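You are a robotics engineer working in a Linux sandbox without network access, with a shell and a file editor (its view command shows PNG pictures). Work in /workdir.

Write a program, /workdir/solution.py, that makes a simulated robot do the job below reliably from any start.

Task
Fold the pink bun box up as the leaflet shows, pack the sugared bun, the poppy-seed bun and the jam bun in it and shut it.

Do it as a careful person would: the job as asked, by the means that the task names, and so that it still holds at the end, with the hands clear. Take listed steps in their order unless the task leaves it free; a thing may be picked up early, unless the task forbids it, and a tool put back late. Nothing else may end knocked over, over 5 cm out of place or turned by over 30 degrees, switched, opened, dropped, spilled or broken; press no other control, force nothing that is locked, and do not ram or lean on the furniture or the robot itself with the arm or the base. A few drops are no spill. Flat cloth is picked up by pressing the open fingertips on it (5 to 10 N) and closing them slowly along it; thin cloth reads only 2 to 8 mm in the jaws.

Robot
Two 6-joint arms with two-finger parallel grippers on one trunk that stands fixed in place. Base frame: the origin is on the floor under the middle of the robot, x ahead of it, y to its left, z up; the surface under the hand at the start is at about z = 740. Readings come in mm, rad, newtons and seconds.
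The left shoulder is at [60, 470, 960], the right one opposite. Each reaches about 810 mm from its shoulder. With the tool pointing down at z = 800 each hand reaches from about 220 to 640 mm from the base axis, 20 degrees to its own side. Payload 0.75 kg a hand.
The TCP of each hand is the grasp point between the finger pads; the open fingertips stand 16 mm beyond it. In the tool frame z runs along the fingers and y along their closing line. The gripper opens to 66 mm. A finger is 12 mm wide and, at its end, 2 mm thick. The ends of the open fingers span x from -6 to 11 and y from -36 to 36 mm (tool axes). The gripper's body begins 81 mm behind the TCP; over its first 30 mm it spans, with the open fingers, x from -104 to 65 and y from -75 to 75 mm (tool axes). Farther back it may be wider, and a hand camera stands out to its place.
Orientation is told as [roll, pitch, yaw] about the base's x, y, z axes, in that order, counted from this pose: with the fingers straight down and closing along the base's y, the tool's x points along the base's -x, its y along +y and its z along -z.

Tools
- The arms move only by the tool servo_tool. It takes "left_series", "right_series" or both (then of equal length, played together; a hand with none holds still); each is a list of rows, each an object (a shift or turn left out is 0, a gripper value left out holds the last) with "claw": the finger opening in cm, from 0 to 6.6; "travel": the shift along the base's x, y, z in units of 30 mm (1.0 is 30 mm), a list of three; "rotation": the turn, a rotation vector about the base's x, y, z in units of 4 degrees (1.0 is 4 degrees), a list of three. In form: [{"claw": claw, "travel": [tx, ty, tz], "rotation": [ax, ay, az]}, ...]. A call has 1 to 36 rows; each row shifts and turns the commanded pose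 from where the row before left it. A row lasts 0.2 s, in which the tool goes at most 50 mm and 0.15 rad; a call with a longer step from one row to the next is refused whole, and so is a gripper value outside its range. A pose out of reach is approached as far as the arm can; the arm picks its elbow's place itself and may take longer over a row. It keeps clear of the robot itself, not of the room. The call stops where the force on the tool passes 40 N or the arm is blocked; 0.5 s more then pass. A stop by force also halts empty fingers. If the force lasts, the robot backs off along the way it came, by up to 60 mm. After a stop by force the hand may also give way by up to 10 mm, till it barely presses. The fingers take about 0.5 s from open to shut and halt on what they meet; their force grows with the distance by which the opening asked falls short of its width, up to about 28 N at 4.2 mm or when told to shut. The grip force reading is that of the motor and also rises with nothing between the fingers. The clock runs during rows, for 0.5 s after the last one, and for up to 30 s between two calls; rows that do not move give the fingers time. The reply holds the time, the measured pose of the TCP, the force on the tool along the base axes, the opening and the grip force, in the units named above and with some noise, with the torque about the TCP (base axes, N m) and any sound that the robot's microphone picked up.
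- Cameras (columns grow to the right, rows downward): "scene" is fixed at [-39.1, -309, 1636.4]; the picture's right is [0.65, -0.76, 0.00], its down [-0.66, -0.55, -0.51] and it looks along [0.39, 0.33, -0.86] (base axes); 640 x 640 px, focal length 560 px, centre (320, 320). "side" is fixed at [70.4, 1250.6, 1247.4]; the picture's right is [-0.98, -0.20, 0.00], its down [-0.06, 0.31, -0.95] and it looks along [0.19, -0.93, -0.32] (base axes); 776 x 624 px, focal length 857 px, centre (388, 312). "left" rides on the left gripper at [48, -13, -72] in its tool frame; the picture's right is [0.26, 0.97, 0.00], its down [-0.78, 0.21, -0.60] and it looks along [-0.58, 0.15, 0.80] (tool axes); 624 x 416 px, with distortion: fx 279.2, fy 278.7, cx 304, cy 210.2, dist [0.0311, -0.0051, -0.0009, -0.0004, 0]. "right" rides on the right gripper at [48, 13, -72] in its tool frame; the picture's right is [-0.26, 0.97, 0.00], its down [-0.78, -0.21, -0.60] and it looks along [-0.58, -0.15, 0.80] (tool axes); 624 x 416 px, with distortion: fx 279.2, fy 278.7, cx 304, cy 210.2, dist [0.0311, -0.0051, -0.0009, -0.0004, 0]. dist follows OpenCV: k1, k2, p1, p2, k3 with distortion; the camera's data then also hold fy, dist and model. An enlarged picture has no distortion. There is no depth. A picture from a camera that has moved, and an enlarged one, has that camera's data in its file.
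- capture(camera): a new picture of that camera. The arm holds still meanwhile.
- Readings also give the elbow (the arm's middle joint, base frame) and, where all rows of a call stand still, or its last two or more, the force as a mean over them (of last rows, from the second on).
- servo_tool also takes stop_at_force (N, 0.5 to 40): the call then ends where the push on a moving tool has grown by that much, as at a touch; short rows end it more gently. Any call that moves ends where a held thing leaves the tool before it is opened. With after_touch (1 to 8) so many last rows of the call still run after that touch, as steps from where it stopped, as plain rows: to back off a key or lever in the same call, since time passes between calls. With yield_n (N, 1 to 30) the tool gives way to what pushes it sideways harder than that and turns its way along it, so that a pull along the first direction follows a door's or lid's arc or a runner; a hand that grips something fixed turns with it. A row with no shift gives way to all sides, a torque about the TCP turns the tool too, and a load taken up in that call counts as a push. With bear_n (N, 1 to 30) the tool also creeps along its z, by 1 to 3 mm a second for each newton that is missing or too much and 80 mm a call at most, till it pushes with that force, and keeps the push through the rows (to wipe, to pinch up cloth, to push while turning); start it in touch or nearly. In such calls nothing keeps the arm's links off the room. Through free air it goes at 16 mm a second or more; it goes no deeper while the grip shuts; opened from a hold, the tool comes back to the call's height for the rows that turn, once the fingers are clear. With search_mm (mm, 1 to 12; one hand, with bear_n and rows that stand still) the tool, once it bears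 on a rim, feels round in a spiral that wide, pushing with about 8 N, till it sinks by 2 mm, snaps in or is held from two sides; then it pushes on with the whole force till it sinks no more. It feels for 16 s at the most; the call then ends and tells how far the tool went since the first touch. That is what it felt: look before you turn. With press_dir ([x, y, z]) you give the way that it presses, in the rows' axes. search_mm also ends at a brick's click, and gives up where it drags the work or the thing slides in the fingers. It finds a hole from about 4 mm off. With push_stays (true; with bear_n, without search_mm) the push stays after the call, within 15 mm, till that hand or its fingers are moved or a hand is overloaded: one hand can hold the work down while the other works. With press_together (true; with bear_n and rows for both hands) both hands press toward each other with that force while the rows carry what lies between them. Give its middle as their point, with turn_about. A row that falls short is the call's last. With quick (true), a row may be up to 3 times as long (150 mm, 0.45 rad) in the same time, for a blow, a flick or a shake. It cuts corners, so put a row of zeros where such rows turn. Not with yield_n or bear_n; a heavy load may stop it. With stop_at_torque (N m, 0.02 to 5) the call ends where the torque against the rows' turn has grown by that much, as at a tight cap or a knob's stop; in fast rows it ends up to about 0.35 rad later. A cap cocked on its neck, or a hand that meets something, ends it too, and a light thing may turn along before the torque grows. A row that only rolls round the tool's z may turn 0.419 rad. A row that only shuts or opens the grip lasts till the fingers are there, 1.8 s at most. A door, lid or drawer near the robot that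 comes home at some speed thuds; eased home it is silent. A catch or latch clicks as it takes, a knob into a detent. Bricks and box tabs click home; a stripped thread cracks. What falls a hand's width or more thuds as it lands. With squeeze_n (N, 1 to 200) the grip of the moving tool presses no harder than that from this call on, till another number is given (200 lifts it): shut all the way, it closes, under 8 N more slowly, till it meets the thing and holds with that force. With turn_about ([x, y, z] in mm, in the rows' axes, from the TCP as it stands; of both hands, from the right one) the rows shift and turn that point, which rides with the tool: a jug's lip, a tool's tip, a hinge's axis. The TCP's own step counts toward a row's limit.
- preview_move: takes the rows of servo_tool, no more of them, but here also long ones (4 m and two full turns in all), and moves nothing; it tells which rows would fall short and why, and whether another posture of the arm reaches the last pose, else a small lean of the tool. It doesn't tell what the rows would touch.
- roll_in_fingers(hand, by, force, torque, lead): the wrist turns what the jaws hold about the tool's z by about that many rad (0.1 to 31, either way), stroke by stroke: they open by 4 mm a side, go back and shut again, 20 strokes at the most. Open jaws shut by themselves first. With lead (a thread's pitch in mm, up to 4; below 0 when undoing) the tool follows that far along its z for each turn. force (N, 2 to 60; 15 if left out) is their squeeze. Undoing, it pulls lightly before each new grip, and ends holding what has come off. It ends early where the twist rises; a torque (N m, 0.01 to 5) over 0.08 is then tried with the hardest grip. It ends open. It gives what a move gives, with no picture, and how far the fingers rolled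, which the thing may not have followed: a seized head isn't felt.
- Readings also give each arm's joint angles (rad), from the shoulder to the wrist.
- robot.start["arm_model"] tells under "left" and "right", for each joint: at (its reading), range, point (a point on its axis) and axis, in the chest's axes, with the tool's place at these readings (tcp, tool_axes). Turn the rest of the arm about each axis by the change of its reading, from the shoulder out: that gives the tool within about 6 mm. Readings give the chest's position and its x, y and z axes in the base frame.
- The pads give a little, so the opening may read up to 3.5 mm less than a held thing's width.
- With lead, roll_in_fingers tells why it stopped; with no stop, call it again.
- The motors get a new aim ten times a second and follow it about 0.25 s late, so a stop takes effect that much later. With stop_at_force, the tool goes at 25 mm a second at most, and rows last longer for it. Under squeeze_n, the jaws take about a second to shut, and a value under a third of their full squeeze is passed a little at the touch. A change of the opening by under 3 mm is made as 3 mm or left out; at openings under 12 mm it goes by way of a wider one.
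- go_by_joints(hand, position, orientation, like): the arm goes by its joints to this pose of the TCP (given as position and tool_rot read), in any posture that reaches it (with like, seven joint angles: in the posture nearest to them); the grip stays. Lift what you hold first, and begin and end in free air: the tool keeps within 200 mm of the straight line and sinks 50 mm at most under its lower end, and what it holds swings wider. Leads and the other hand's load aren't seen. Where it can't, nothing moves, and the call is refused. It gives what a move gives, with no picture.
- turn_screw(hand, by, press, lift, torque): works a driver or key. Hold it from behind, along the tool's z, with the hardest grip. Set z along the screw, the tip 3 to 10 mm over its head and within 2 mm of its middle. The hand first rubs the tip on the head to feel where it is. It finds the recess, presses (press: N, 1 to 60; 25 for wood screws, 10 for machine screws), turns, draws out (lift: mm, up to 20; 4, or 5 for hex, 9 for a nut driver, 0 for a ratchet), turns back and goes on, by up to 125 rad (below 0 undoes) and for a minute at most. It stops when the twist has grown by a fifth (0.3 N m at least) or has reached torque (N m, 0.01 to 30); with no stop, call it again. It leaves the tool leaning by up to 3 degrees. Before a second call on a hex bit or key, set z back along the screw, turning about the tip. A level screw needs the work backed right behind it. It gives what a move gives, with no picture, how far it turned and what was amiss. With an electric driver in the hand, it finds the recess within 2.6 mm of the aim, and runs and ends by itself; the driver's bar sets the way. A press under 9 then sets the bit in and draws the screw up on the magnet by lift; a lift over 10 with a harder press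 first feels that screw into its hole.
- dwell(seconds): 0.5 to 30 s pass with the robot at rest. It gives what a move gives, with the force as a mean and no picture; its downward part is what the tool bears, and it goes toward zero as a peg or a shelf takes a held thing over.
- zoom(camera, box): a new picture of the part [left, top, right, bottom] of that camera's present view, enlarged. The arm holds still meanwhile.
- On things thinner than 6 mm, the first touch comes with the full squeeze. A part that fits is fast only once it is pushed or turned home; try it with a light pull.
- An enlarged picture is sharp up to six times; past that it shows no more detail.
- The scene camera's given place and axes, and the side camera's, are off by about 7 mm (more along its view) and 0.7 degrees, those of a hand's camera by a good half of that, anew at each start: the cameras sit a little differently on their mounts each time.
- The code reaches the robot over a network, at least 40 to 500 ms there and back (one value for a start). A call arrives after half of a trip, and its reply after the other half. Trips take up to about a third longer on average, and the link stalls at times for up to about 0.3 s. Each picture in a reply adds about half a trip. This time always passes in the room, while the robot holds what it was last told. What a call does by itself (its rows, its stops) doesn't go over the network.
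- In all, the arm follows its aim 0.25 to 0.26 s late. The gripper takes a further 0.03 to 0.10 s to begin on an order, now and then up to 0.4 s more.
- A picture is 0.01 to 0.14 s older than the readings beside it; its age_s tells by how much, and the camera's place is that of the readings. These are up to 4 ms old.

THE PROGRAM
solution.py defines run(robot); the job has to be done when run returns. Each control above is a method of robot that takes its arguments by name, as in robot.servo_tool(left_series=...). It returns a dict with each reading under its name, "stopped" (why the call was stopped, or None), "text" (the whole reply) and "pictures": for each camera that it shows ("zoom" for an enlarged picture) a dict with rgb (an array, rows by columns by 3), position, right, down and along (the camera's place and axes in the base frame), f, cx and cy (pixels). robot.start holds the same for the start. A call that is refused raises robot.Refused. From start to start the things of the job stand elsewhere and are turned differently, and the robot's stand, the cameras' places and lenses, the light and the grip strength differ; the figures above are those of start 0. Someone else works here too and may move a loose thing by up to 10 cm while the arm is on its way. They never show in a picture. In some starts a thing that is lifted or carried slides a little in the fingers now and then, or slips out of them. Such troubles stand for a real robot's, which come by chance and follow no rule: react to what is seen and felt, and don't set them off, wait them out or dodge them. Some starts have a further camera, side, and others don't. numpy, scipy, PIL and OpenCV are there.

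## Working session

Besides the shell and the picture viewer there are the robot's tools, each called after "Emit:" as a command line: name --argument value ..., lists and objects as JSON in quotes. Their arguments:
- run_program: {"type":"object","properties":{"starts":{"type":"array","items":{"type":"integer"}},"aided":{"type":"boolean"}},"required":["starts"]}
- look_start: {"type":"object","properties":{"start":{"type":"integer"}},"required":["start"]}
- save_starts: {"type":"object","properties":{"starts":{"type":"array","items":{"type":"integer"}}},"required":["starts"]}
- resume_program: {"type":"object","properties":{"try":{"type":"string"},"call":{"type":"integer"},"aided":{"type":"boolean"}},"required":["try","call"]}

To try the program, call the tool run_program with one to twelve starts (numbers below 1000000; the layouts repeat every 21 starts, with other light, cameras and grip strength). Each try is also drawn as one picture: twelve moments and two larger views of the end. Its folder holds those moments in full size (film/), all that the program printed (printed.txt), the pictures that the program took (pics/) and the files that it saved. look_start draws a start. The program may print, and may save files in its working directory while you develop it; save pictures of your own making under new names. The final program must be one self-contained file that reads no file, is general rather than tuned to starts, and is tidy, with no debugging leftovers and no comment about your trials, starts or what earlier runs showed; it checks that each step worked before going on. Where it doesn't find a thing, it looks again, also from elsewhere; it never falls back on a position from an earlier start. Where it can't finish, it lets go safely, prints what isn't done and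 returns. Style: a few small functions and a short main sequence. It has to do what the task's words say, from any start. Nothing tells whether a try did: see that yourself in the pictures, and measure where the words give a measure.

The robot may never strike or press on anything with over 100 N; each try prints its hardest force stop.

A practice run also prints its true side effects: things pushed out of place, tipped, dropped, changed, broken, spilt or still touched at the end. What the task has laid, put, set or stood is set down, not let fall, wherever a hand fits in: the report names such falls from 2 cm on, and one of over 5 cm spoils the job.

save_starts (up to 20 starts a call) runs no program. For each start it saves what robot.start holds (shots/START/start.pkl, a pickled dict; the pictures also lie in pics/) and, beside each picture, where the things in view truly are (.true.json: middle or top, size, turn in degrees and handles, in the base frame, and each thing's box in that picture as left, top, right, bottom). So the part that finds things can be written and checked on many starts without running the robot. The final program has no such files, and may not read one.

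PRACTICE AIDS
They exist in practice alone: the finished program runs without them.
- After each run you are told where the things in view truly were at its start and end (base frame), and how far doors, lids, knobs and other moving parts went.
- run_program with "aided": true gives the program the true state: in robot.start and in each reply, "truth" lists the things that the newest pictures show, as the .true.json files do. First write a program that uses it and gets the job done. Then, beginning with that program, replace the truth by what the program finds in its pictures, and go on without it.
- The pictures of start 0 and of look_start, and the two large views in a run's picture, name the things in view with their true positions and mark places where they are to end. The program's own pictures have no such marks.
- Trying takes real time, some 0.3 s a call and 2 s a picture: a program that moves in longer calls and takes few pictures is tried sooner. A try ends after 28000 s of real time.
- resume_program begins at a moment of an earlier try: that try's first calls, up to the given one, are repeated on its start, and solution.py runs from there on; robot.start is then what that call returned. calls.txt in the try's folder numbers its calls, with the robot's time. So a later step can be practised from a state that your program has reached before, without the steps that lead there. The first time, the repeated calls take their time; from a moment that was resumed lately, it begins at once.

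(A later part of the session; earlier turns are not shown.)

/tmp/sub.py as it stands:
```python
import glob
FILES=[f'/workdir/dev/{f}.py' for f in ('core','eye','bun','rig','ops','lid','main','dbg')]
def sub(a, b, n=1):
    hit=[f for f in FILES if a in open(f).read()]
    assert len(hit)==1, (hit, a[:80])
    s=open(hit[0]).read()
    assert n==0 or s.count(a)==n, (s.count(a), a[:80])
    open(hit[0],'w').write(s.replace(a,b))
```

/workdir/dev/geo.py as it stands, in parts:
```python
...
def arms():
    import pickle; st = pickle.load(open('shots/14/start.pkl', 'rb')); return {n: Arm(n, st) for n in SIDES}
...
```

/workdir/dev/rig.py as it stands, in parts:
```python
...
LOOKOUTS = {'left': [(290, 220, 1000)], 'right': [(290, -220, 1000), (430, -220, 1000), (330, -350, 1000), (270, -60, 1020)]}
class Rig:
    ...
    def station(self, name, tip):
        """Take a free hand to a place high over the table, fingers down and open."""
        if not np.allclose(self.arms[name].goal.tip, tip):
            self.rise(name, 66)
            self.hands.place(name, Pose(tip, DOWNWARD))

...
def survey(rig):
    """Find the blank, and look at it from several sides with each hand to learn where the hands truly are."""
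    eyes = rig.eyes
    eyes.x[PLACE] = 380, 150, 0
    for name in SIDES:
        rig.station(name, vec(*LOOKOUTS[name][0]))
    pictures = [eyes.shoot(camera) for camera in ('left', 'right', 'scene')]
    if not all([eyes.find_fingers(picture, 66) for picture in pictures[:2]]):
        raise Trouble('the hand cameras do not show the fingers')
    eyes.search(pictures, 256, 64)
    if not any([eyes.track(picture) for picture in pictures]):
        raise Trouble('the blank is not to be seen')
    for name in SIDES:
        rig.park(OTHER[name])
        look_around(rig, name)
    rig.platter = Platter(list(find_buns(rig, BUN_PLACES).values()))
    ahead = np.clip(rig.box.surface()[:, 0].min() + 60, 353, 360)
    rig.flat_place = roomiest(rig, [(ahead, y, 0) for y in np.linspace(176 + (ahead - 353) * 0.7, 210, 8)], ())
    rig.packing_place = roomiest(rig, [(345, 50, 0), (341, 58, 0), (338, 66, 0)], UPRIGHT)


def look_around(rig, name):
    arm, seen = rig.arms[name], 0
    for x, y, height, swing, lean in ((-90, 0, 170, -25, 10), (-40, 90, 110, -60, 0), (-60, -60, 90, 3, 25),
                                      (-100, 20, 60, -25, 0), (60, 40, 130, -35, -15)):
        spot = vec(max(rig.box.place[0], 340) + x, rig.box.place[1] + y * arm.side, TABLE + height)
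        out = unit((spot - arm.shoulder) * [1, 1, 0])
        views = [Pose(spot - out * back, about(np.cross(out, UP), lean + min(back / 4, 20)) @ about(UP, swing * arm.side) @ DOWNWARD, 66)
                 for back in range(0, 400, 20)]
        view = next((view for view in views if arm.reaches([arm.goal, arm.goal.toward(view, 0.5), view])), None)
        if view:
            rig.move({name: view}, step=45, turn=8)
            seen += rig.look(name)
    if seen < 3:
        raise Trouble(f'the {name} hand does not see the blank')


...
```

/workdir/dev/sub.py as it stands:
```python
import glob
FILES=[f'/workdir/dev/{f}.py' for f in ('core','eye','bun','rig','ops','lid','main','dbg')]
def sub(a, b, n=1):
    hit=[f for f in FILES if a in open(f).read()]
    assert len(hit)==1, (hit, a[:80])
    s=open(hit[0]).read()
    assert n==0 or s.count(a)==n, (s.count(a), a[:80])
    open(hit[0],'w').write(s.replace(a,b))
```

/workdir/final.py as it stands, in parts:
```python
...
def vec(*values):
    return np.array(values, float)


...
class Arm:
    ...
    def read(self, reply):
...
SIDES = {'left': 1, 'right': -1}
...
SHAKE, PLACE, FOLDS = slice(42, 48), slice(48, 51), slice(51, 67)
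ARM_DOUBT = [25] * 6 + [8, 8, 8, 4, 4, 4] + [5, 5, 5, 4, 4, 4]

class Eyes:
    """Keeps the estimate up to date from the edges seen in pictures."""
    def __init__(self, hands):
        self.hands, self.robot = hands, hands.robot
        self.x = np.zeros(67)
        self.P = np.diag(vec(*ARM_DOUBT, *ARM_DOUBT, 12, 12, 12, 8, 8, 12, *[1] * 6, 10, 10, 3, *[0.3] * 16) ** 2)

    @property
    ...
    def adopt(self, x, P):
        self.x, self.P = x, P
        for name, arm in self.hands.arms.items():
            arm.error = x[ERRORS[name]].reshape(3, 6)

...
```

```bash
cd /workdir; cat dev/ops.py
```

```text
# ---------------------------------------------------------------- folding

# For each flap that lies on the table: where its edge is taken, which way the hand's bulk faces, how far it is rocked.
EDGES = {'left back ear': ((79, 151.8), vec(1, 0, 0), 38), 'right back ear': ((79, -151.8), vec(1, 0, 0), 38),
         'right inner': ((-28, -232.8), vec(1, 0, 0), 35), 'front': ((-114.7, 22), vec(0, 1, 0), 28),
         'left inner': ((-6, 231), vec(-1, 0, 0), 30)}


def pinch_path(box, crease, tilt):
    """One pad finds a flat flap's edge while the other fingertip presses on the card; then the hand rocks back."""
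    edge, bulk, top = EDGES[crease]
    out, bulk = box.R @ PANELS[crease][2], box.R @ bulk

    def tilted(angle):
        return between(out, UP, angle) * 33, aim(between(-UP, out, angle), bulk)

    def finding(angle, gap, height=0, down=0, inward=0):
        half, R = tilted(angle)
        return Pose(box.at(*edge, height) + out * gap - half, R, 66, -UP * down - out * inward)

    def rocking(angle):
        half, R = tilted(angle)
        return Pose(box.at(*edge, CARD) - out * 67 + half, R, 52, -UP * 22)

    return ([finding(-4, 4, 12), finding(-4, 4, 5), finding(-4, 3, 0, 3), finding(-4, -1, 0, 3, 2),
             finding(tilt, -1, 0, 3, 1), finding(tilt, -1, 0, 22)],
            [rocking(angle) for angle in np.arange(tilt + 0.5, 3, 0.5)], [rocking(angle) for angle in np.linspace(6, top, 5)])


def raised(box, crease):
    return box.angles[crease] > 0.3 * EDGES[crease][2] - 2


def pinch_up(rig, crease):
    """Raise a flap's edge off the table, unless it stands off it already."""
    arm, top = rig.arms['left'], EDGES[crease][2]
    for tilt in (-1.2, -0.6, -1.8, -1.2):
        if raised(rig.box, crease):
            return
        rig.approach('left', pinch_path(rig.box, crease, tilt)[0][0], 25)
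        find, lift, rock = pinch_path(rig.box, crease, tilt)
        rig.hands.settle({'left': find[1]})
        rig.move({'left': find[2:]}, step=2)
        rig.hands.grip('left', 52, 6)
        rig.move({'left': lift}, may_stop=True)
        held = arm.width > 56
        if held:
            rig.move({'left': rock}, turn=4, may_stop=True, squeeze_n=12)
            rig.hands.wait(2)
        rig.move({'left': arm.goal.moved(push=-UP * 5)}, may_stop=True)
        rig.hands.grip('left', 66)
        rig.move({'left': [arm.goal.moved(UP * 8 + rig.box.R @ PANELS[crease][2] * 8), find[0].moved(UP * 40)]})
        rig.eyes.expect(crease, held * (top * 0.55 - 4), 6)
        rig.eyes.loosen(4, 2)
        rig.locate('left')
    if not raised(rig.box, crease):
        raise Trouble(f'the {crease} does not come up')


def sweep_path(box, crease, end, leans, pitch):
    """One pad takes a flap's raised edge along and lays the flap over."""
    (_, at, out, _), (edge, bulk, _) = PANELS[crease], EDGES[crease]
    length, start = (vec(*edge, 0) - at) @ out, min(box.angles[crease] * 0.75, 45)
    hinge, out, bulk = box.at(*(edge - out[:2] * length), CARD / 2), box.R @ out, box.R @ bulk
    below = min((length * sind(start) - 0.5) / sind(84 - leans[0]), 0.3 * length)

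    def pad(angle, gap=0, press=0, height=0):
        lean = np.interp(angle, (50, 178), leans)
        R = aim(between(between(-UP, -out, lean), bulk, pitch), bulk)
        outer, along = R[:, 1] * np.sign(R[:, 1] @ out), between(out, UP, angle)
        depth = np.interp(angle, (50 - leans[0], 80 - leans[0], 178), (below, 0.3 * length, 0.42 * length))
        point = hinge + along * length - between(out, UP, max(angle, 84 - lean)) * depth + out * gap
        point[2] = max(point[2], TABLE + 4.9 * abs(R[2, 0]) + 2.3 * abs(outer[2]) + CARD * 2 * angle / 180) + height
        claw = np.interp(angle, (90, 140), (66, 36))
        return Pose(point - outer * claw / 2, R, claw, -along * press)

    return [pad(start, 13, 0, 10), pad(start, 12)] + [pad(a, 0, np.interp(a, (40, 70), (3, 0))) for a in np.linspace(start, end, 14)]


SWEEP_LEANS = (((2, 2), 0), ((2, 30), 0), ((14, 30), 0), ((14, 30), 20), ((20, 45), 22), ((28, 48), 30))


def sweep_over(rig, name, crease, end, seconds, options):
    """Fold a flap far over while the other hand holds the base, so that it springs back to upright."""
    pinch_up(rig, crease)
    rig.park(name)
    hold(rig, OTHER[name], 26)
    choice = options[rig.first_in_reach(name, [sweep_path(rig.box, crease, end, *option) for option in options])]
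    path = sweep_path(rig.box, crease, end, *choice)
    rig.approach(name, path[0], then=path)
    path = sweep_path(rig.box, crease, end, *choice)
    rig.hands.settle({name: path[1]})
    rig.move({name: path[2:]}, step=8)
    rig.hands.wait(seconds)
    rig.move({name: [pose.moved(UP * 3) for pose in path[:6:-1]] + [path[6].moved(UP * 50)]}, step=15)


def straddle(leading, trailing, R):
    """The pose with one pad at a point, and the other so far from it along the closing line (a vector)."""
    return Pose(leading + trailing / 2, R, np.linalg.norm(trailing))


def roll_path(hinge, out, inward, fingers, bulk, radius):
    """One finger sweeps a standing flap round its crease while the other backs the panel that bears it."""
    R = aim(fingers, bulk)
    path = []
    for angle in (-55, -20, 10, 40, 70, 100, 125, 145, 160, 168):
        point = between(out, inward, angle) * np.interp(angle, (100, 160), (radius, 29))
        behind = np.interp(angle, (100, 160, 176), (14, 4, 1))
        path.append(straddle(hinge + point, -inward * max(point @ inward + behind, 2), R))
    return path


def ear_path(box, side, lean):
    out, front = box.v * SIDES[side], box.turns[NAMES.index('front')]
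    return roll_path(box.on('front', -53.5 - 28, 103.5 * SIDES[side]), out, front[:, 2], between(front[:, 0], -out, lean), -out, 29)


def roll_ear(rig, side):
    lean = (28, 38)[rig.first_in_reach(side, [ear_path(rig.box, side, lean) for lean in (28, 38)])]
    rig.approach(side, ear_path(rig.box, side, lean)[0].drawn_back(45))
    path = ear_path(rig.box, side, lean)
    rig.hands.settle({side: path[0]})
    rig.move({side: path[1:]}, step=10)
    rig.move({side: [path[-1].moved(rig.box.u * 20, 66), path[-1].moved(rig.box.u * 20 + UP * 60, 66)]})
    rig.check(side, f'{side} front ear', 92, 70)


def crank_pose(box, angle):
    """The jaws hold the left back ear and carry it round the back wall's crease, pressing the box on the table."""
    point = box.folded({'back': angle, 'left back ear': 90}).on('left back ear', 53.5 + 9, 103.5 + 40)
    R = aim(between(-UP, box.u, np.interp(angle, (0, 56, 75), (-32, 24, 26))), -box.u)
    down, back = np.interp(angle, (0, 8, 30, 60), (12, 22, 12, 9)), np.interp(angle, (0, 8, 30), (0, 4, 0))
    return Pose(point, R, 0, -UP * down - box.u * back)


def raise_back(rig):
    """Stand the back wall up and keep it so."""
    start = max(rig.box.angles['back'], 0)
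    rig.approach('left', crank_pose(rig.box, start).moved(UP * 45, 50), 15)
    box, angle = rig.box, 89
    path = [crank_pose(box, a) for a in np.linspace(start, angle, 12)]
    rig.hands.settle({'left': [path[0].moved(UP * 30, 36), path[0].moved(claw=30)]})
    rig.hands.grip('left', 0)
    rig.move({'left': path}, step=4)
    rig.eyes.expect('left back ear', 90, 3)
    rig.eyes.loosen(4, 2)
    rig.check('scene', 'back', 85, 70)
    for _ in range(2):
        short = 89.5 - rig.box.angles['back']
        if abs(short) < 1.2:
            return
        angle += short
        rig.move({'left': crank_pose(box, angle)})
        rig.eyes.expect('back', 89, 2)
        rig.eyes.loosen(1.5, 1)
        rig.look('scene')


# The outer fingertip (outward from the side wall's crease, height), the opening's pitch, and the push down.
INNER_SWEEP = [(138, 16, 0, 0), (137, 3, 0, 0), (125, 3, 0, 0), (121, 15, 0, 0), (114, 30, 3, 0), (99, 45, 6, 0), (83, 49, 8, 0),
               (68, 48, 12, 0), (51, 43, 16, 0), (39, 31, 18, 0), (33, 17, 18, 0), (31, 7, 18, 2)]


def inner_path(box, side):
    out = box.v * SIDES[side]
    return [Pose(box.at(6, 105.7 * SIDES[side], height) + out * far, aim(between(between(-UP, -out, 25), box.u, pitch), box.u),
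                 0, -UP * down) for far, height, pitch, down in INNER_SWEEP]


def crease_inner(rig, side):
    """Lay the inner wall over, so that it stays standing."""
    path = inner_path(rig.box, side)
    rig.approach(side, path[0].moved(UP * 60, 66), 30, path)
    path = inner_path(rig.box, side)
    rig.hands.settle({side: [path[0].moved(UP * 30), path[1]]})
    rig.move({side: path[2:]}, step=8, turn=4)
    rig.hands.wait(5)
    rig.move({side: [pose.moved() for pose in path[-2:5:-1]] + [path[6].moved(UP * 50, 66)]}, step=12)
    rig.eyes.expect(f'{side} top', 9, 2)
    rig.check(side, f'{side} inner', 92, 65)


def wall_pose(box, side, finger, u, far, height, lean, roll, yaw=0, down=0, inward=0):
    """The open hand comes from outside a side wall, with the corner of its upper (1) or lower (-1) finger at a point."""
    out = box.v * SIDES[side]
    ahead, along = between(-out, box.u, yaw), between(box.u, out, yaw)
    above = between(ahead, UP, lean)
    bulk = between(along, above, roll)
    corner = between(above, -along, roll) * 33 - bulk * 4.9 * min(roll / 20, 1)
    point = box.at(u, 105.7 * SIDES[side], height) + out * far
    return Pose(point - corner * finger, aim(between(-UP, ahead, lean), bulk), 66, -UP * down - out * inward)


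def crease_outer(rig, side):
    """Wedge a fingertip under the outer wall's end and lift it once, so that it stays off the table."""
    def pose(angle, radius, press=0, down=0):
        far, height = radius * cosd(angle), level + radius * sind(angle)
        return wall_pose(rig.box, side, -1, 6, far, height, 38, 0, 0, down + press * sind(angle), press * cosd(angle))

    level = 1.3
    rig.approach(side, pose(0, 78).moved(UP * 75), 10)
    rig.hands.settle({side: [pose(0, 76).moved(UP * 25), pose(0, 74).moved(UP * 3)]})
    rig.move({side: pose(0, 73, 0, 4)}, step=2)
    level += rig.arms[side].pose().tip[2] - pose(0, 73).tip[2]
    rig.move({side: [pose(0, 72, 3, 2), pose(0, 66, 5, 2)]}, step=1.5)
    rig.move({side: [pose(2, 66, 5), pose(6, 66, 5), pose(12, 66, 4)]}, step=2)
    rig.move({side: [pose(angle, 64, 3) for angle in range(22, 80, 11)]}, step=6)
    rig.hands.wait(1)
    rig.move({side: [pose(60, 66), pose(40, 72), pose(25, 85), pose(25, 85).moved(UP * 75)]}, step=12)
    rig.check(side, f'{side} outer', 30, 16)


# The outer wall's angle, the lower fingertip's distance from its crease, the hand's lean and roll.
WALL_RISE = [(18, 85, 54, 0), (18, 58, 54, 0), (30, 55, 57, 0), (40, 55, 57, 5), (50, 53, 57, 18), (60, 51, 60, 30),
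             (70, 48, 64, 40), (80, 46, 67, 48), (90, 45, 70, 53)]


def rise_path(box, side):
    return [wall_pose(box, side, -1, 18, along * cosd(angle) + sind(angle), CARD / 2 + along * sind(angle) - cosd(angle), lean, roll)
            for angle, along, lean, roll in WALL_RISE]


# The upper fingertip's place (outward from the crease, height), the hand's yaw, its push down and inward.
TOP_TOUCH = [(-8, 68, -1, 0, 0), (-8, 65, 0, 6, 0)]
TOP_BEND = [(-9, 65, 7, 12, 1), (-10, 64, 9, 17, 3), (-12, 63, 10, 20, 4), (-13, 62, 10, 24, 3), (-13, 61, 10, 28, 2)]
TOP_KEEP = [(-13, 63, 7, 14, 2), (-12, 64, 3, 9, 1)]
TOP_AFRESH = [(-11, 66, 2, 0, 0), (-11, 70, 2, 0, 0), (-11, 65, 2, 2, 0), (-11, 64, 2, 7, 1)]
TOP_LOCK = [(-11, 63, 4, 15, 3), (-12, 62, 7, 21, 3), (-12, 62, 9, 25, 2), (-13, 61, 10, 29, 1), (-13, 61, 10, 33, 1),
            (-13, 61, 10, 37, 1)]


def top_path(box, side, rows):
    """The upper finger's edge presses on the wall's top while the lower finger backs the wall."""
    return [wall_pose(box, side, 1, -38, far, height, 65, 60, *rest) for far, height, *rest in rows]


def home_path(box, side):
    """From inside the box, the shut fingers swing the inner wall down against the ears."""
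    out = box.v * SIDES[side]
    R = aim(between(between(-UP, out, 40), box.u, 15), -box.u)
    return [Pose(box.at(17, 105.7 * SIDES[side], height) + out * far, R, 0, out * push) for far, height, push in
            ((-52, 90, 0), (-48, 64, 0), (-42, 42, 0), (-30, 26, 1), (-22, 20, 0), (-14, 14, 1), (-7, 12, 3), (-4, 12, 4))]


def raise_wall(rig, side):
    """Stand the outer wall up and bend its top over the ears."""
    path = rise_path(rig.box, side)
    rig.approach(side, path[0].drawn_back(30).moved(UP * 30), 20, path + top_path(rig.box, side, TOP_BEND))
    path = rise_path(rig.box, side)
    rig.hands.settle({side: path[:2]}, step=10)
    rig.move({side: path[2:]}, step=6, turn=4)
    rig.move({side: top_path(rig.box, side, TOP_TOUCH + TOP_BEND)}, step=3, turn=4)
    rig.move({side: top_path(rig.box, side, TOP_KEEP)}, step=3)
    rig.eyes.expect(f'{side} outer', 88, 3)


def press_home(rig, side, path):
    """Press on the wall's top and on the inner wall until its tabs click into the base."""
    far, box = OTHER[side], rig.box
    rig.hands.clicked = False
    for _ in range(2):
        if rig.arms[far].lag() > 8:
            return
        rig.move({side: top_path(box, side, TOP_AFRESH)}, step=3)
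        rig.move({far: path[5:]}, step=3)
        for pose, pusher in zip(top_path(box, side, TOP_LOCK), (7, 7, 6, 5, 5, 5)):
            rig.move({side: pose, far: path[pusher]}, step=3, may_stop=True, stop_at_force=40)
            rig.hands.wait(1.5)
            if rig.hands.clicked or max(arm.lag() for arm in rig.arms.values()) > 12:
                return
        rig.move({far: path[4], side: top_path(box, side, TOP_KEEP[-1:])}, step=5)


def lock_wall(rig, side):
    far, inward = OTHER[side], -rig.box.v * SIDES[side]
    raise_wall(rig, side)
    rig.let_go(far)
    path = home_path(rig.box, side)
    rig.travel(far, path[0], 40, path)
    rig.move({far: path[1:5]}, step=6)
    press_home(rig, side, path)
    pusher, presser = rig.arms[far].goal.moved(inward * 25 + UP * 10), rig.arms[side].goal
    rig.move({far: [pusher, pusher.drawn_back(90), pusher.drawn_back(95).moved(claw=34)]})
    rig.move({side: [presser.moved(), presser.moved(UP * 15), presser.moved(UP * 15).drawn_back(60)]}, step=8)
    if not rig.hands.clicked:
        for crease, angle in (('outer', 52), ('top', 33), ('inner', 80)):
            rig.eyes.expect(f'{side} {crease}', angle, 8)
        raise Trouble(f'the {side} wall does not click home')
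    for crease in ('top', 'inner', 'back ear', 'front ear'):
        rig.eyes.expect(f'{side} {crease}', 90, 1)
    rig.eyes.expect('front', 90, 1)
    rig.eyes.expect('back', 87, 2)
    rig.eyes.loosen(5, 3)
    rig.check(far, f'{side} outer', 90, 78)
    rig.eyes.expect(f'{side} outer', 90, 0.5)
    rig.locked.add(side)
```

```bash
cd /workdir; cat dev/bun.py dev/lid.py; cat dev/dbg.py; cat mk.sh lg.sh
```

```text
BUN_RADIUS, BUN_HEIGHT, PLATTER = 25.5, 24, 10
BUN_CELL = 1.5
BUN_GRID = np.moveaxis(np.mgrid[180:760:BUN_CELL, -560:240:BUN_CELL, 0:1][..., 0], 0, -1)
NEIGHBOURS = (np.mgrid[-26:27, -26:27].T @ [1, 1j]).T * BUN_CELL


def ring(inner, outer):
    weights = np.clip(np.minimum(abs(NEIGHBOURS) - inner, outer - abs(NEIGHBOURS)) / BUN_CELL + 0.5, 0, 1)
    return weights / weights.sum()


class Platter:
    """The oblong platter, as told by the row of buns on it."""

    def __init__(self, buns):
        self.middle = np.mean(buns, 0)
        along = np.linalg.svd(buns - self.middle)[2][0]
        self.along = along * np.sign(along[0])
        self.across = np.cross(UP, self.along)

    def gap(self, points):
        """How far the nearest of the points lies outside its edge; below zero if one lies within."""
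        return (np.abs((points - self.middle) @ np.c_[self.along, self.across]) - (130, 52)).max(-1).min()


class Plan:
    """A picture laid out over the table, to find buns that stand at a given height. Each map has a value for each cell."""

    def __init__(self, picture, view, floor):
        self.picture, self.view, self.floor = picture, view, floor
        yellow = (picture.colour[..., 1] - picture.colour[..., 2]) / (picture.grey + 15)
        self.tan = np.clip((yellow - np.median(yellow[(picture.grey > 90) & (picture.pink < 0.1)]) - 0.05) / 0.12, 0, 1)

    def laid_out(self, image, height):
        """The image as it lies on a level above the floor, and where that level is seen."""
        points = BUN_GRID + UP * (self.floor + height)
        pixels = self.picture.project(points, self.view).astype(np.float32)
        seen = cv2.remap(self.picture.dark, pixels, None, cv2.INTER_NEAREST, borderValue=1) == 0
        seen &= (points - self.view[0]) @ self.view[1][:, 2] > 30
        return cv2.remap(np.float32(image), pixels, None, cv2.INTER_LINEAR), np.float32(seen)

    @staticmethod
    def ring_mean(image, seen, *radii):
        """The mean of what is seen on a ring round each cell, and how much of that ring is seen."""
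        total, part = (cv2.filter2D(each, -1, ring(*radii), borderType=cv2.BORDER_CONSTANT) for each in (image * seen, seen))
        return total / np.maximum(part, 0.05), part

    def rims(self):
        """From afar, a bun shows a tan rim with nothing tan round it."""
        crust, seen = self.laid_out(self.tan, BUN_HEIGHT / 2)
        rim = self.ring_mean(crust, seen, BUN_RADIUS - 3.5, BUN_RADIUS)[0]
        crust = self.laid_out(self.tan, 5)[0] * self.laid_out(self.tan, BUN_HEIGHT - 5)[0]
        close = self.ring_mean(crust, seen, BUN_RADIUS + 0.5, BUN_RADIUS + 5.5)[0]
        beyond, part = self.ring_mean(crust, seen, BUN_RADIUS + 6, BUN_RADIUS + 11)
        return np.maximum(rim - close - beyond * 2.5, 0) * np.clip(part * 3 - 1.3, 0, 1)

    def circles(self):
        """From close above, a bun shows a round outline."""
        image, seen = self.laid_out(np.log(cv2.GaussianBlur(self.picture.colour, (0, 0), 1) + 20), BUN_HEIGHT / 2 + 3)
        slope = cv2.Sobel(image, -1, 0, 1) + 1j * cv2.Sobel(image, -1, 1, 0)
        edge = (slope ** 2).sum(2) / ((abs(slope) ** 2).sum(2) + 0.06) * seen
        circle = ring(BUN_RADIUS - 2, BUN_RADIUS + 2.5) * np.exp(2j * np.angle(NEIGHBOURS))
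        return cv2.filter2D(edge.real, -1, circle.real) + cv2.filter2D(edge.imag, -1, circle.imag)

    def tops(self):
        """The buns differ by their tops: white, brown, or with a red spot."""
        brown = self.ring_mean(*self.laid_out(self.tan, BUN_HEIGHT - 1), 12, 17)[0]
        red = self.ring_mean(*self.laid_out((self.picture.pink > 0.5) & (self.tan < 0.5), BUN_HEIGHT - 1), -2, 15)[0]
        jam = np.minimum(red / 0.2, 1)
        return {'sugared': np.clip(2 - 5 * brown, 0, 2) * (1 - jam), 'poppy-seed': brown * (1 - jam), 'jam': jam}

    def best(self, fit):
        return BUN_GRID[np.unravel_index(fit.argmax(), fit.shape)] + UP * (self.floor + BUN_HEIGHT / 2)


# ---------------------------------------------------------------- packing

# Each bun's place in the box, with the hand's pitch and its lean away from the nearer side wall.
BUN_PLACES = {'sugared': (15, 56, 18, 16), 'poppy-seed': (15, -56, 18, -15), 'jam': (-3, 0, 12, 3)}
BUN_DEPTH = 6


def find_buns(rig, wanted):
    """Look over the table from one place after another until the wanted buns have been seen."""
    found = {}
    for tip in LOOKOUTS['right']:
        rig.station('right', vec(*tip))
        for camera in ('right', 'scene'):
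            picture = rig.eyes.shoot(camera)
            plan = Plan(picture, rig.eyes.view(picture), TABLE + PLATTER)
            rims = plan.rims()
            for kind, top in plan.tops().items():
                if (rims * top).max() > 0.4:
                    found.setdefault(kind, plan.best(rims * top))
            if all(kind in found for kind in wanted):
                return found
    raise Trouble('a bun is not to be seen')


def see_bun(rig, kind, centre):
    """Where the bun is, seen from close above, or None if it is not about there."""
    picture = rig.eyes.shoot('right')
    plan = Plan(picture, rig.eyes.view(picture), centre[2] - BUN_HEIGHT / 2)
    fit = plan.circles() * (plan.tops()[kind] > 0.3) * (np.linalg.norm(BUN_GRID[..., :2] - centre[:2], axis=2) < 30)
    return plan.best(fit) if fit.max() > 0.5 else None


def bun_pose(centre, ahead, pitch, lean=0):
    R = aim(between(between(-UP, np.cross(UP, ahead), lean), ahead, pitch), -ahead)
    return Pose(centre + R[:, 2] * BUN_DEPTH, R, 66)


def bun_route(box, kind, grasp):
    """From a grasp, low over the table and round the lid's wing, to the bun's place in the box."""
    u, v, pitch, lean = BUN_PLACES[kind]
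    tilt = np.hypot(lean, pitch - np.degrees(np.arccos(-grasp.R[2, 2])))
    down = bun_pose(box.at(u, v, CARD + BUN_HEIGHT / 2 + 1 + 18 * sind(tilt)), vec(1, 0, 0), pitch, lean)
    lifted = grasp.moved(UP * 12).drawn_back(28)
    aside = lifted.moved((0, min(0, box.origin[1] - 250 - lifted.tip[1]), 0))
    over = [Pose(tip, down.R) for tip in (box.origin + (25, -250, 50), box.origin + (-8, -175, 88), box.at(u - 16, v, 88))]
    route = [grasp.moved(UP * 12), lifted, aside, *over, down.drawn_back(50), down.drawn_back(14), down]
    return [pose.moved(claw=0) for pose in route]


def choose_grasp(rig, kind, buns):
    """Where the box has to stand, and the hand's heading and pitch, for the most room round a bun."""
    rim = np.array([between(vec(24, 0, 0), vec(0, 24, 0), angle) + UP * 6 for angle in range(0, 360, 20)])
    others = [centre + rim for other, centre in buns.items() if other != kind]
    box, options = Box(rig.packing_place, rig.box.angles), []
    for shift in (0, 130):
        walls = box.surface() + vec(0, shift, 0)
        for yaw, pitch in product(range(-70, 36, 15), (5, 12, 18, 25, 32, 38)):
            grasp = bun_pose(buns[kind], about(UP, yaw)[:, 0], pitch)
            path = [grasp, *bun_route(box, kind, grasp)]
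            near = [grasp, grasp.drawn_back(80), *(path[2].toward(path[3], part) for part in (0, 0.3, 0.6))]
            room = min(min(pose.clearance(walls) - 6, pose.clearance(np.vstack([walls, *others])), 10) for pose in near)
            merit = room - abs(pitch - BUN_PLACES[kind][2]) / 5 - abs(yaw - 10) / 40 - shift / 40
            options.append((merit, path, box.place + (0, shift, 0), (about(UP, yaw)[:, 0], pitch)))
    options.sort(key=lambda option: -option[0])
    return options[rig.first_in_reach('right', (option[1] for option in options))][2:]


def set_down(rig, pose):
    """Lower the bun until it stands, open the fingers a little and draw them out."""
    arm = rig.arms['right']
    rig.move({'right': pose}, step=3)
    rig.hands.grip('right', min(arm.width + 10, 66))
    rig.move({'right': [arm.goal.drawn_back(25), arm.goal.drawn_back(70).moved(UP * 15)]}, step=10)


def deliver(rig, kind, grasp):
    """Carry the gripped bun into the box; if the box is not as it should be, take it back."""
    way = bun_route(Box(rig.packing_place, rig.box.angles), kind, grasp)[:4]
    rig.move({'right': way}, step=15, turn=5)
    try:
        arrange(rig, carry, rig.packing_place, (10, 10, 5))
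        way += bun_route(rig.box, kind, grasp)[4:6]
        rig.move({'right': way[4:]}, step=15, turn=5)
        rig.locate('right')
    except Trouble:
        rig.move({'right': way[::-1]}, step=15, turn=5)
        set_down(rig, grasp.moved(claw=0))
        raise
    route = bun_route(rig.box, kind, grasp)
    rig.hands.settle({'right': route[5:-1]}, step=10)
    set_down(rig, route[-1])


def pack_bun(rig, kind):
    buns, arm = find_buns(rig, [kind]), rig.arms['right']
    if (np.abs((buns[kind] - rig.box.origin) @ rig.box.R)[:2] < (40, 90)).all():
        return
    if rig.platter.gap(buns[kind]) > 15:
        buns[kind] -= UP * PLATTER
    place, hand = choose_grasp(rig, kind, buns)
    arrange(rig, carry, place, (8, 8, 4))
    grasp = bun_pose(buns[kind], *hand)
    rig.travel('right', grasp.drawn_back(50).moved(UP * 10), 20, bun_route(Box(rig.packing_place, rig.box.angles), kind, grasp))
    centre = see_bun(rig, kind, buns[kind])
    if centre is None:
        raise Trouble(f'the {kind} bun was moved')
    grasp = bun_pose(centre, *hand)
    rig.hands.settle({'right': [grasp.drawn_back(35), grasp]}, step=10)
    rig.hands.grip('right', 0, 3.5)
    rig.hands.wait(1)
    if arm.width < 38:
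        raise Trouble(f'the {kind} bun is not in the fingers')
    deliver(rig, kind, grasp)
    rig.move({'right': arm.goal.moved(claw=66)})
    packed = see_bun(rig, kind, rig.box.at(*BUN_PLACES[kind][:2], CARD + BUN_HEIGHT / 2))
    rig.move({'right': Pose(rig.box.at(-18, -190, 110), arm.goal.R)}, step=35)
    if packed is None:
        raise Trouble(f'the {kind} bun is not in the box')


# ---------------------------------------------------------------- shutting

LID_BACK, LID_TILT = -6, 52
# The lid's and the tuck's angles while the tuck is led in behind the front wall.
TUCK_IN = [(LID_TILT, angle) for angle in (*range(0, 114, 14), 118)] + [(56, 118), (60, 118), (64, 116), (68, 112)]


def wing_path(box, side):
    out, lid = box.v * SIDES[side], box.turns[NAMES.index('lid')]
    hinge = box.on('lid', 115.4 + 70, 98 * SIDES[side])
    return roll_path(hinge, out, lid[:, 2], between(-lid[:, 0], -out, 80), lid[:, 0], 42)


def lid_clamp(box, side, angle, along=70, across=70, off=2):
    """The jaws have the lid between them, coming from one side."""
    box = box.folded({'lid': angle})
    return Pose(box.on('lid', 115.4 + along, across * SIDES[side], off), wing_path(box, side)[0].R, 0)


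def roll_wing(rig, side):
    path = wing_path(rig.box, side)
    rig.approach(side, path[0].drawn_back(45), 20, path + [lid_clamp(rig.box, side, angle) for angle in (0, 30, 60)])
    path = wing_path(rig.box, side)
    rig.hands.settle({side: path[0]})
    rig.move({side: path[1:]}, step=10)


def take_right_wing(rig, lid, push):
    """Lay the right wing against the lid and keep both in the jaws."""
    roll_wing(rig, 'right')
    rig.hands.grip('right', 0)
    rig.move({'right': lid_clamp(rig.box, 'right', lid).moved(push=-UP * push)})
    rig.eyes.expect('right wing', 172, 2)


def fold_wings(rig):
    """Each hand steadies the lid while the other folds a wing. The right hand keeps its hold."""
    def steady(angle):
        return lid_clamp(rig.box, 'left', angle, 92, 84, 0)

    rig.approach('left', steady(rig.box.angles['lid']).drawn_back(85).moved(claw=50), 20, wing_path(rig.box, 'left'))
    rig.hands.settle({'left': steady(rig.box.angles['lid']).moved(claw=40)})
    rig.hands.grip('left', 0)
    rig.move({'left': [steady(LID_BACK), steady(LID_BACK).moved(push=-UP * 6)]}, step=5)
    rig.eyes.expect('lid', LID_BACK, 3)
    take_right_wing(rig, LID_BACK, 6)
    rig.let_go('left', 40, 85)
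    roll_wing(rig, 'left')
    rig.hands.wait(4)
    goal, box = rig.arms['left'].goal, rig.box
    rig.move({'left': [goal.moved(-box.u * 15, 50), *(goal.moved(box.v * far - box.u * 24, 66) for far in (20, 90))]}, step=10)
    rig.check('left', 'left wing', 96, 70)


def tuck_pose(box, lid, tuck, gap=0):
    """The shut fingers touch the tuck's outer face."""
    box, R = box.folded({'lid': lid, 'tuck': tuck}), aim(between(-UP, box.u, 11), -box.u)
    normal = -box.turns[NAMES.index('tuck')][:, 2]
    return Pose(box.on('tuck', 220 + 38, -10, -CARD / 2 - gap - 4.9 * abs(normal @ R[:, 0])), R, 0, -normal * tuck / 50)


def lead_tuck_in(rig):
    """The right hand brings the lid down while the left bends the tuck in behind the front wall."""
    box = rig.box
    rig.move({'right': [lid_clamp(box, 'right', angle) for angle in np.linspace(box.angles['lid'], LID_TILT, 5)]}, step=8, turn=4)
    rig.eyes.expect('lid', LID_TILT - 1, 3)
    rig.eyes.expect('back', 91, 1)
    rig.eyes.loosen(6, 3)
    rig.approach('left', tuck_pose(box, LID_TILT, 0, 25).moved(UP * 20), 20, [tuck_pose(box, *row) for row in TUCK_IN])
    box = rig.box
    for lid, tuck in TUCK_IN:
        pose = tuck_pose(box, lid, tuck)
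        rig.move({'left': pose, 'right': lid_clamp(box, 'right', lid).moved(push=-pose.push)}, step=8, turn=4)
    rig.move({'left': [pose.moved(-box.u * 15), pose.moved(UP * 60 - box.u * 25), lid_press(box, lid, 50)],
              'right': rig.arms['right'].goal.moved()}, step=12)
    rig.eyes.expect('lid', lid - 1, 3)
    rig.eyes.expect('tuck', 105, 5)
    rig.eyes.loosen(8, 4)
    rig.locate('left')


def lid_press(box, lid, gap=0, push=0):
    box, R = box.folded({'lid': lid}), aim(between(-UP, box.u, 11), -box.u)
    return Pose(box.on('lid', 115.4 + 88, 0, -CARD / 2 - gap), R, 0, -UP * push)


def press_lid(rig):
    """The left hand takes the lid over from the right and presses it shut."""
    box = rig.box
    rig.move({'left': lid_press(box, box.angles['lid'], 1)}, step=8)
    rig.hands.grip('right', 12)
    rig.move({'right': rig.arms['right'].goal.drawn_back(90)}, step=8)
    for lid, push in ((72, 0), (78, 1), (84, 2), (89, 3), (90, 5), (90, 8)):
        rig.move({'left': lid_press(box, lid, 0, push)}, step=4)
    rig.hands.wait(10)
    rig.move({'left': [lid_press(box, 90, 5), lid_press(box, 90, 80), lid_press(box, 90, 90).moved(claw=66)]}, step=10)
    rig.hands.wait(5)
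    for crease in ('tuck', 'left wing', 'right wing'):
        rig.eyes.expect(crease, 92, 1)
    rig.eyes.loosen(4, 2)
    rig.check('left', 'lid', 90, 84)


# ---------------------------------------------------------------- dev only
import pickle, time, sys, base64, traceback
from PIL import Image
np.set_printoptions(precision=0, suppress=True, linewidth=220)
LOG = open('log.txt', 'w'); TRACE = open('trace.txt', 'w')
def trace(*a): print(*a, file=TRACE, flush=True)
def log(*a): print(*a, file=LOG, flush=True); trace(*a)
QUIET = ('.png', 'stops so far', 'stopped in row', 'taken', 'joints allow', 'of its own')
SHORT = {'front wall': 'front', 'back wall': 'back', 'tuck flap': 'tuck'}
def ab(k): return ''.join(w[0] for w in k.split()) if ' ' in k else k
class Spy:
    def __init__(s, robot):
        s._r = robot; s.start = robot.start; s.Refused = robot.Refused; s.truth = {}; s.n = 0; s.calls = 0; s.t = 0; s.fresh = []; s.note(robot.start)
    def note(s, r):
        s.t = r.get('time', s.t)
        if 'truth' in r: s.fresh = []
        for t in r.get('truth', []):
            if t['name'] in ('bun platter', 'sugared bun', 'poppy-seed bun', 'jam bun') and t['name'] in s.truth and np.linalg.norm(vec(*t['centre']) - s.truth[t['name']]['centre']) > 3 and (t['name'] == 'bun platter' or s.calls < 550): log('  MOVED', s.calls, t['name'], vec(*s.truth[t['name']]['centre']), vec(*t['centre']))
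            k = t['name'].replace('pink bun box', '').strip() or 'box'
            k = SHORT.get(k, k).replace('outer wall', 'outer').replace('wall top', 'top').replace('inner wall', 'inner').replace('lid wing', 'wing')
            s.truth[k] = t; s.fresh.append(k)
        for l in r.get('text', '').split('\n'):
            if l.strip() and not l.startswith(('left_', 'right_', 'time', 'chest', 'truth', '[', '{')) and not any(w in l for w in QUIET) or any(w in l.lower() for w in ('click', 'sound', 'hear')): log('  TEXT', s.t, l[:200])
        if r.get('stopped'): (trace if 'as much as was asked' in r['stopped'] else log)('  STOP', s.calls, str(r['stopped'])[11:90], *(vec(*r[n + '_wrist_force']) for n in SIDES))
        if 'left_position' in r: s.last = r
        return r
    def __getattr__(s, k):
        def f(**kw):
            s.calls += 1
            return s.note(getattr(s._r, k)(**kw))
        return f
    def folds(s):
        b = s.truth.get('box')
        if not b: return ''
        return f"{vec(*b['centre'])} {b['yaw'] + 90:.0f} t{b['tilt']:.0f} " + ' '.join(f"{ab(k)}{'' if k in s.fresh else '?'}={s.truth[k]['now']:.0f}" for k in CREASES if k in s.truth and abs(s.truth[k]['now']) > 1.5)
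    def save(s, name, rgb):
        s.n += 1; Image.fromarray(rgb).save(f'v{s.n:02d}_{name}.png')
    def snap(s, name, p, half=200, cam='scene'):
        c = s.capture(camera=cam)['pictures'][cam]
        d = np.array(p) - c['position']; z = d @ c['along']; k = half * c['f'] / z; Hh, W = c['rgb'].shape[:2]
        u, v = c['cx'] + c['f'] * (d @ c['right']) / z, c['cy'] + c['f'] * (d @ c['down']) / z
        b = [int(max(0, u - k)), int(max(0, v - k * .75)), int(min(W, u + k)), int(min(Hh, v + k * .75))]
        s.save(name, s.zoom(camera=cam, box=b)['pictures']['zoom']['rgb'])
def overlay(E, pic):
    im = pic.rgb.copy(); box = E.box; view = E.view(pic)
    for i, (_, _, _, o) in enumerate(PANELS.values()):
        P = box.points(np.full(len(o), i), np.c_[o, np.zeros(len(o))])
        if ((P - view[0]) @ view[1][:, 2]).min() > 20: cv2.polylines(im, [np.round(pic.project(P, view) * 8).astype(np.int32)], True, (0, 255, 255), 1, cv2.LINE_AA, 3)
    return im
def where():
    f = sys._getframe(2); out = []
    while f and f.f_code.co_name != 'attempt':
        if f.f_code.co_name not in ('g', '<listcomp>'): out.append(f.f_code.co_name)
        f = f.f_back
    return '<'.join(out[:3])
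RIG = [None]
def errs(rig):
    T = rig.robot.truth; b = rig.box
    if 'box' not in T: return str(b.place) + ' ' + ' '.join(f'{ab(k)}={a:.0f}' for k, a in b.angles.items() if abs(a) > 3)
    return f"err{b.place - vec(*T['box']['centre'][:2], T['box']['yaw'] + 90)} " + ' '.join(f"{ab(k)}{a - T[k]['now']:+.0f}" for k, a in b.angles.items() if k in rig.robot.fresh and abs(a - T[k]['now']) > 3.5)
def st(tag, hs):
    rig = RIG[0]; b = rig.box; out = []
    for h in hs:
        a = rig.arms[h]; p = a.pose()
        out.append(f"{h[0]} tip{(p.tip - b.origin) @ b.R} off{(p.tip - a.goal.tip) @ b.R} F{a.force @ b.R} w{a.width}")
    trace(f' {rig.robot.calls} {tag}', *out, '|', rig.robot.folds())
def wrap(cls, name, after):
    f = getattr(cls, name)
    def g(self, *a, **kw):
        r = f(self, *a, **kw); after(self, r, where(), *a); return r
    setattr(cls, name, g)
wrap(Hands, 'move', lambda s, r, w, paths: st(w, paths))
wrap(Hands, 'grip', lambda s, r, w, name, *a: st('grip<' + w, [name]))
def after_track(s, r, w, pic, *a):
    (trace if r else log)(f'   {s.robot.calls} look<{w}', pic.camera, r, s.good, '/', s.shown, f's{s.stray}', errs(RIG[0]))
    if not r and s.robot.n < 12: s.robot.save(f'{s.robot.calls}{pic.camera}', overlay(s, pic))
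wrap(Eyes, 'track', after_track)
wrap(Eyes, 'search', lambda s, r, w, *a: log('   search<' + w, s.box.place, errs(RIG[0])))
_init = Trouble.__init__
def t_init(self, *a):
    _init(self, *a); self.where = where()
Trouble.__init__ = t_init
_withdraw = withdraw
def withdraw(rig):
    e = sys.exc_info()[1]; log('  TROUBLE', rig.robot.calls, getattr(e, 'where', 'REFUSED'), str(e)[:150], '|', rig.robot.folds()); TROUBLES.append(e)
    if len(TROUBLES) < 4: rig.robot.snap('trouble', rig.box.at(0, 0, 70), 260)
    if len(TROUBLES) > MAX_TROUBLES: raise SystemError('too many')
    _withdraw(rig)
_see = see_bun
def see_bun(rig, kind, centre):
    r = _see(rig, kind, centre); T = rig.robot.truth.get(kind + ' bun'); t = vec(*T['centre']) if T else 0
    log('   bun', kind, t, 'coarse', centre - t, 'fine', None if r is None else r - t, 'inbox', (t - rig.box.origin) @ rig.box.R); return r
TROUBLES = []; MAX_TROUBLES = 4; UNTIL = None; RESUME = None; AFTER = lambda rig: None
def checkpoint(rig, i):
    state = dict(i=i, calls=rig.robot.calls, eyes={k: v for k, v in vars(rig.eyes).items() if k not in ('hands', 'robot')}, truth=rig.robot.truth, last={k: v for k, v in rig.robot.last.items() if k != 'pictures'},
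                 rig={k: v for k, v in vars(rig).items() if k not in ('hands', 'robot', 'arms', 'move', 'eyes', 'trouble')},
                 arms={n: {**vars(a), 'goal': vars(a.goal)} for n, a in rig.arms.items()})
    pickle.dump(state, open(f'ck_{i}.pkl', 'wb'))
def run(robot):
    robot = Spy(robot); first = 0
    if RESUME: state = pickle.loads(base64.b64decode(RESUME)); robot.start = state['last']
    rig = RIG[0] = Rig(robot)
    if RESUME:
        first = state['i'] + 1
        vars(rig.eyes).update(state['eyes']); vars(rig).update(state['rig']); rig.locked |= {s for s, k in (('right', 7), ('left', 10)) if first > k}; robot.calls = state['calls']; robot.truth = state['truth']
        for n, a in rig.arms.items(): vars(a).update(state['arms'][n]); a.goal = Pose(**a.goal)
    try:
        for i, (text, step, creases) in enumerate(steps()):
            if i < first: continue
            if not attempt(rig, step, creases): log('FAILED', i, text); break
            log(f'OK {i} c={robot.calls} t={robot.t:.0f}', robot.folds(), '|', errs(rig), *([rig.flat_place, rig.packing_place] if i == 0 else [])); checkpoint(rig, i)
            if i == UNTIL: break
        AFTER(rig)
    except Exception:
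        log(traceback.format_exc()[-600:] if not isinstance(sys.exc_info()[1], SystemError) else 'GAVE UP')
#!/bin/bash
# mk.sh 'python lines' [run-folder step]
cat dev/core.py dev/eye.py dev/bun.py dev/rig.py dev/ops.py dev/lid.py dev/main.py > final.py
cat final.py dev/dbg.py > solution.py; echo -e "$1" >> solution.py
if [ -n "$2" ]; then python3 - "$2" "$3" <<'P'
import sys,base64,glob,pickle
d=glob.glob(f'runs/{sys.argv[1]}')[0];b=open(f'{d}/ck_{sys.argv[2]}.pkl','rb').read()
open('solution.py','a').write(f"\nRESUME = {base64.b64encode(b)!r}\n")
print(d,'call',pickle.loads(b)['calls'])
P
fi
python3 -m py_compile solution.py
#!/bin/bash
# lg.sh [runnumber]: logs of all starts of a run; only the last OK line of each streak
r=${1:-$(ls runs | sort | tail -1 | cut -c1-3)}
for d in runs/${r}*; do echo "## $d"; sed -E 's/ +/ /g; s/\.([] ])/\1/g; s/\[ /[/g; s/-0([] ])/0\1/g' $d/log.txt | grep -v "${X:-zzzz}" | awk -v all=${A:-0} '/^OK/&&!all{l=$0;next}{if(l)print l;l="";print}END{if(l)print l}' | cut -c1-${W:-190}; done
```

```bash
cd /workdir; cut -c1-170 runs/094_start154/trace.txt | head -40; sed -n 20,62p runs/094_start154/calls.txt | cut -c1-150
```

```text
 1 rise<station<survey l tip[-100.  -95.  286.] off[ 0. -0. -0.] F[-0.  2. -1.] w66.0 | [310.  30. 741.] -17 t0 
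 3 rise<station<survey r tip[ -27. -366.  286.] off[-0. -0. -1.] F[-0. -0. -1.] w66.0 | [310.  30. 741.] -17 t0 
   search<survey [316.  34. -16.] err[6. 4. 1.] 
   7 look<survey left True 134 / 134 s3 err[ 7. -0.  1.] 
   7 look<survey right True 82 / 110 s0 err[ 0. -2.  0.] 
   7 look<survey scene True 294 / 352 s9 err[-1. -5. -0.] 
 8 rise<station<park r tip[  57. -240.  257.] off[ 1. -0. -3.] F[ 1.  1. -0.] w66.0 | [310.  30. 741.] -17 t0 
 10 rise<station<park r tip[  91. -416.  280.] off[ 0.  1. -0.] F[-1.  1. -0.] w66.0 | [310.  30. 741.] -17 t0 
 12 look_around<survey l tip[-55. -18. 170.] off[ 1. -0.  0.] F[-2.  1. -1.] w66.0 | [310.  30. 741.] -17 t0 
   13 look<look<look_around<survey left True 203 / 228 s7 err[-3. -1. -1.] 
 14 look_around<survey l tip[-33.  83. 109.] off[ 1. -1. -1.] F[ 1. -2. -1.] w66.0 | [310.  30. 741.] -17 t0 
   15 look<look<look_around<survey left True 163 / 187 s3 err[-4. -0. -0.] 
 16 look_around<survey l tip[ -6. -66.  88.] off[ 0. -1. -2.] F[ 1.  0. -1.] w66.0 | [310.  30. 741.] -17 t0 
   17 look<look<look_around<survey left True 160 / 172 s13 err[-4. -1. -1.] 
 18 look_around<survey l tip[-68.  -1.  59.] off[ 1. -0. -1.] F[-2.  2. -0.] w66.0 | [310.  30. 741.] -17 t0 
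   19 look<look<look_around<survey left True 188 / 210 s8 err[-4. -1. -0.] 
 20 look_around<survey l tip[ 79.  69. 129.] off[ 2.  3. -1.] F[0. 0. 0.] w66.0 | [310.  30. 741.] -17 t0 
   21 look<look<look_around<survey left True 150 / 157 s0 err[-3. -2. -1.] 
 22 rise<station<park l tip[ 75.  68. 125.] off[-1.  0. -5.] F[-2.  1. -2.] w66.0 | [310.  30. 741.] -17 t0 
 24 rise<station<park l tip[-147.  343.  280.] off[ 1. -0.  0.] F[ 2. -1.  0.] w66.0 | [310.  30. 741.] -17 t0 
  TEXT 35.7 right hand out of reach, approached as far as the arm can: row 5 (row 5: the arm would meet the robot's body; short by 8.0 mm and 0.0 rad)
  TROUBLE 26 move<look_around<survey an arm cannot go where it has to | [310.  30. 741.] -17 t0 
 29 rise<station<park l tip[-485.  549.  279.] off[-0.  0.  0.] F[ 2. -2. -2.] w66.0 | [310.  30. 741.] -17 t0 
 31 rise<station<park l tip[-148.  344.  280.] off[0. 0. 0.] F[-1. -0. -1.] w66.0 | [310.  30. 741.] -17 t0 
 33 rise<station<park r tip[ -61. -578.  250.] off[ 0.  1. -1.] F[-0. -2.  2.] w66.0 | [310.  30. 741.] -17 t0 
 35 rise<station<park r tip[  94. -418.  280.] off[0. 1. 0.] F[ 0.  1. -1.] w66.0 | [310.  30. 741.] -17 t0 
  TROUBLE 43 survey the hand cameras do not show the fingers | [310.  30. 741.] -17 t0 
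 46 rise<station<park l tip[-90.  70. 259.] off[ 0.  0. -1.] F[-1.  2. -0.] w66.0 | [310.  30. 741.] -17 t0 
 48 rise<station<park l tip[-109.  249.  280.] off[ 1. -1.  0.] F[ 1. -1.  1.] w66.0 | [310.  30. 741.] -17 t0 
 50 rise<station<park r tip[ -89. -369.  260.] off[ 1.  1. -0.] F[1. 2. 0.] w66.0 | [310.  30. 741.] -17 t0 
 52 rise<station<park r tip[-109. -550.  280.] off[1. 0. 0.] F[3. 2. 1.] w66.0 | [310.  30. 741.] -17 t0 
  TROUBLE 60 survey the hand cameras do not show the fingers | [310.  30. 741.] -17 t0 
 63 rise<station<park l tip[-89.  70. 260.] off[ 1. -0. -0.] F[-1. -0. -0.] w66.0 | [310.  30. 741.] -17 t0 
 65 rise<station<park l tip[-109.  249.  280.] off[ 1. -1.  0.] F[ 1. -1.  0.] w66.0 | [310.  30. 741.] -17 t0 
 67 rise<station<park r tip[ -90. -371.  259.] off[ 0. -1. -1.] F[-2. -1. -1.] w66.0 | [310.  30. 741.] -17 t0 
 69 rise<station<park r tip[-109. -550.  280.] off[1. 0. 0.] F[ 1.  0. -1.] w66.0 | [310.  30. 741.] -17 t0 
  TROUBLE 77 survey the hand cameras do not show the fingers | [310.  30. 741.] -17 t0 
 78 rise<station<park l tip[-89.  70. 259.] off[ 1. -0. -1.] F[ 0.  1. -1.] w66.0 | [310.  30. 741.] -17 t0 
 80 rise<station<park l tip[-109.  250.  280.] off[ 0. -0.  0.] F[-2. -0. -1.] w66.0 | [310.  30. 741.] -17 t0 
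 82 rise<station<park r tip[ -88. -370.  260.] off[ 2.  0. -0.] F[ 0.  1. -0.] w66.0 | [310.  30. 741.] -17 t0 
20 25.9 s servo_tool
21 26.0 s capture
22 27.3 s servo_tool
23 29.8 s go_by_joints
24 31.0 s servo_tool
25 34.1 s go_by_joints
26 35.7 s servo_tool
27 35.7 s capture
28 35.8 s zoom
29 37.3 s servo_tool
30 40.4 s go_by_joints
31 41.6 s servo_tool
32 44.7 s go_by_joints
33 46.1 s servo_tool
34 48.6 s go_by_joints
35 49.8 s servo_tool
36 52.9 s go_by_joints
37 56.0 s go_by_joints
38 57.4 s go_by_joints
39 60.4 s go_by_joints
40 61.8 s go_by_joints
41 61.8 s capture
42 62.0 s capture
43 62.1 s capture
44 62.2 s capture
45 62.3 s zoom
46 63.8 s servo_tool
47 65.1 s go_by_joints
48 66.3 s servo_tool
49 69.4 s go_by_joints
50 70.6 s servo_tool
51 71.9 s go_by_joints
52 73.1 s servo_tool
53 76.2 s go_by_joints
54 79.3 s go_by_joints
55 80.6 s go_by_joints
56 83.7 s go_by_joints
57 85.1 s go_by_joints
58 85.1 s capture
59 85.2 s capture
60 85.4 s capture
61 85.5 s capture
62 85.6 s zoom
```

```bash
cd /workdir; python3 - <<'E'
exec(open('/workdir/dev/sub.py').read())
sub("""    eyes = rig.eyes
    eyes.x[PLACE] = 380, 150, 0
    for name in SIDES:
        rig.station(name, vec(*LOOKOUTS[name][0]))
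""","""    eyes = rig.eyes = Eyes(rig.hands)
    for name in SIDES:
        rig.station(name, vec(*LOOKOUTS[name][0]))
""")
sub("""        self.x = np.zeros(67)
        self.P = np.diag(vec(*ARM_DOUBT, *ARM_DOUBT, 12, 12, 12, 8, 8, 12, *[1] * 6, 10, 10, 3, *[0.3] * 16) ** 2)
""","""        doubt = vec(*ARM_DOUBT, *ARM_DOUBT, 12, 12, 12, 8, 8, 12, *[1] * 6, 10, 10, 3, *[0.3] * 16)
        self.adopt(np.zeros(67), np.diag(doubt ** 2))
        self.x[PLACE] = WORK_AREA
""")
sub("""ARM_DOUBT = [25] * 6""","""WORK_AREA = 380, 150, 0
ARM_DOUBT = [25] * 6""")
sub("""    arm, seen = rig.arms[name], 0
""","""    arm, seen = rig.arms[name], 0
    rig.station(name, vec(*LOOKOUTS[name][0]))
""")
E
./mk.sh 'MAX_TROUBLES = 3\nUNTIL = 1'
```

```text
(no output)
```

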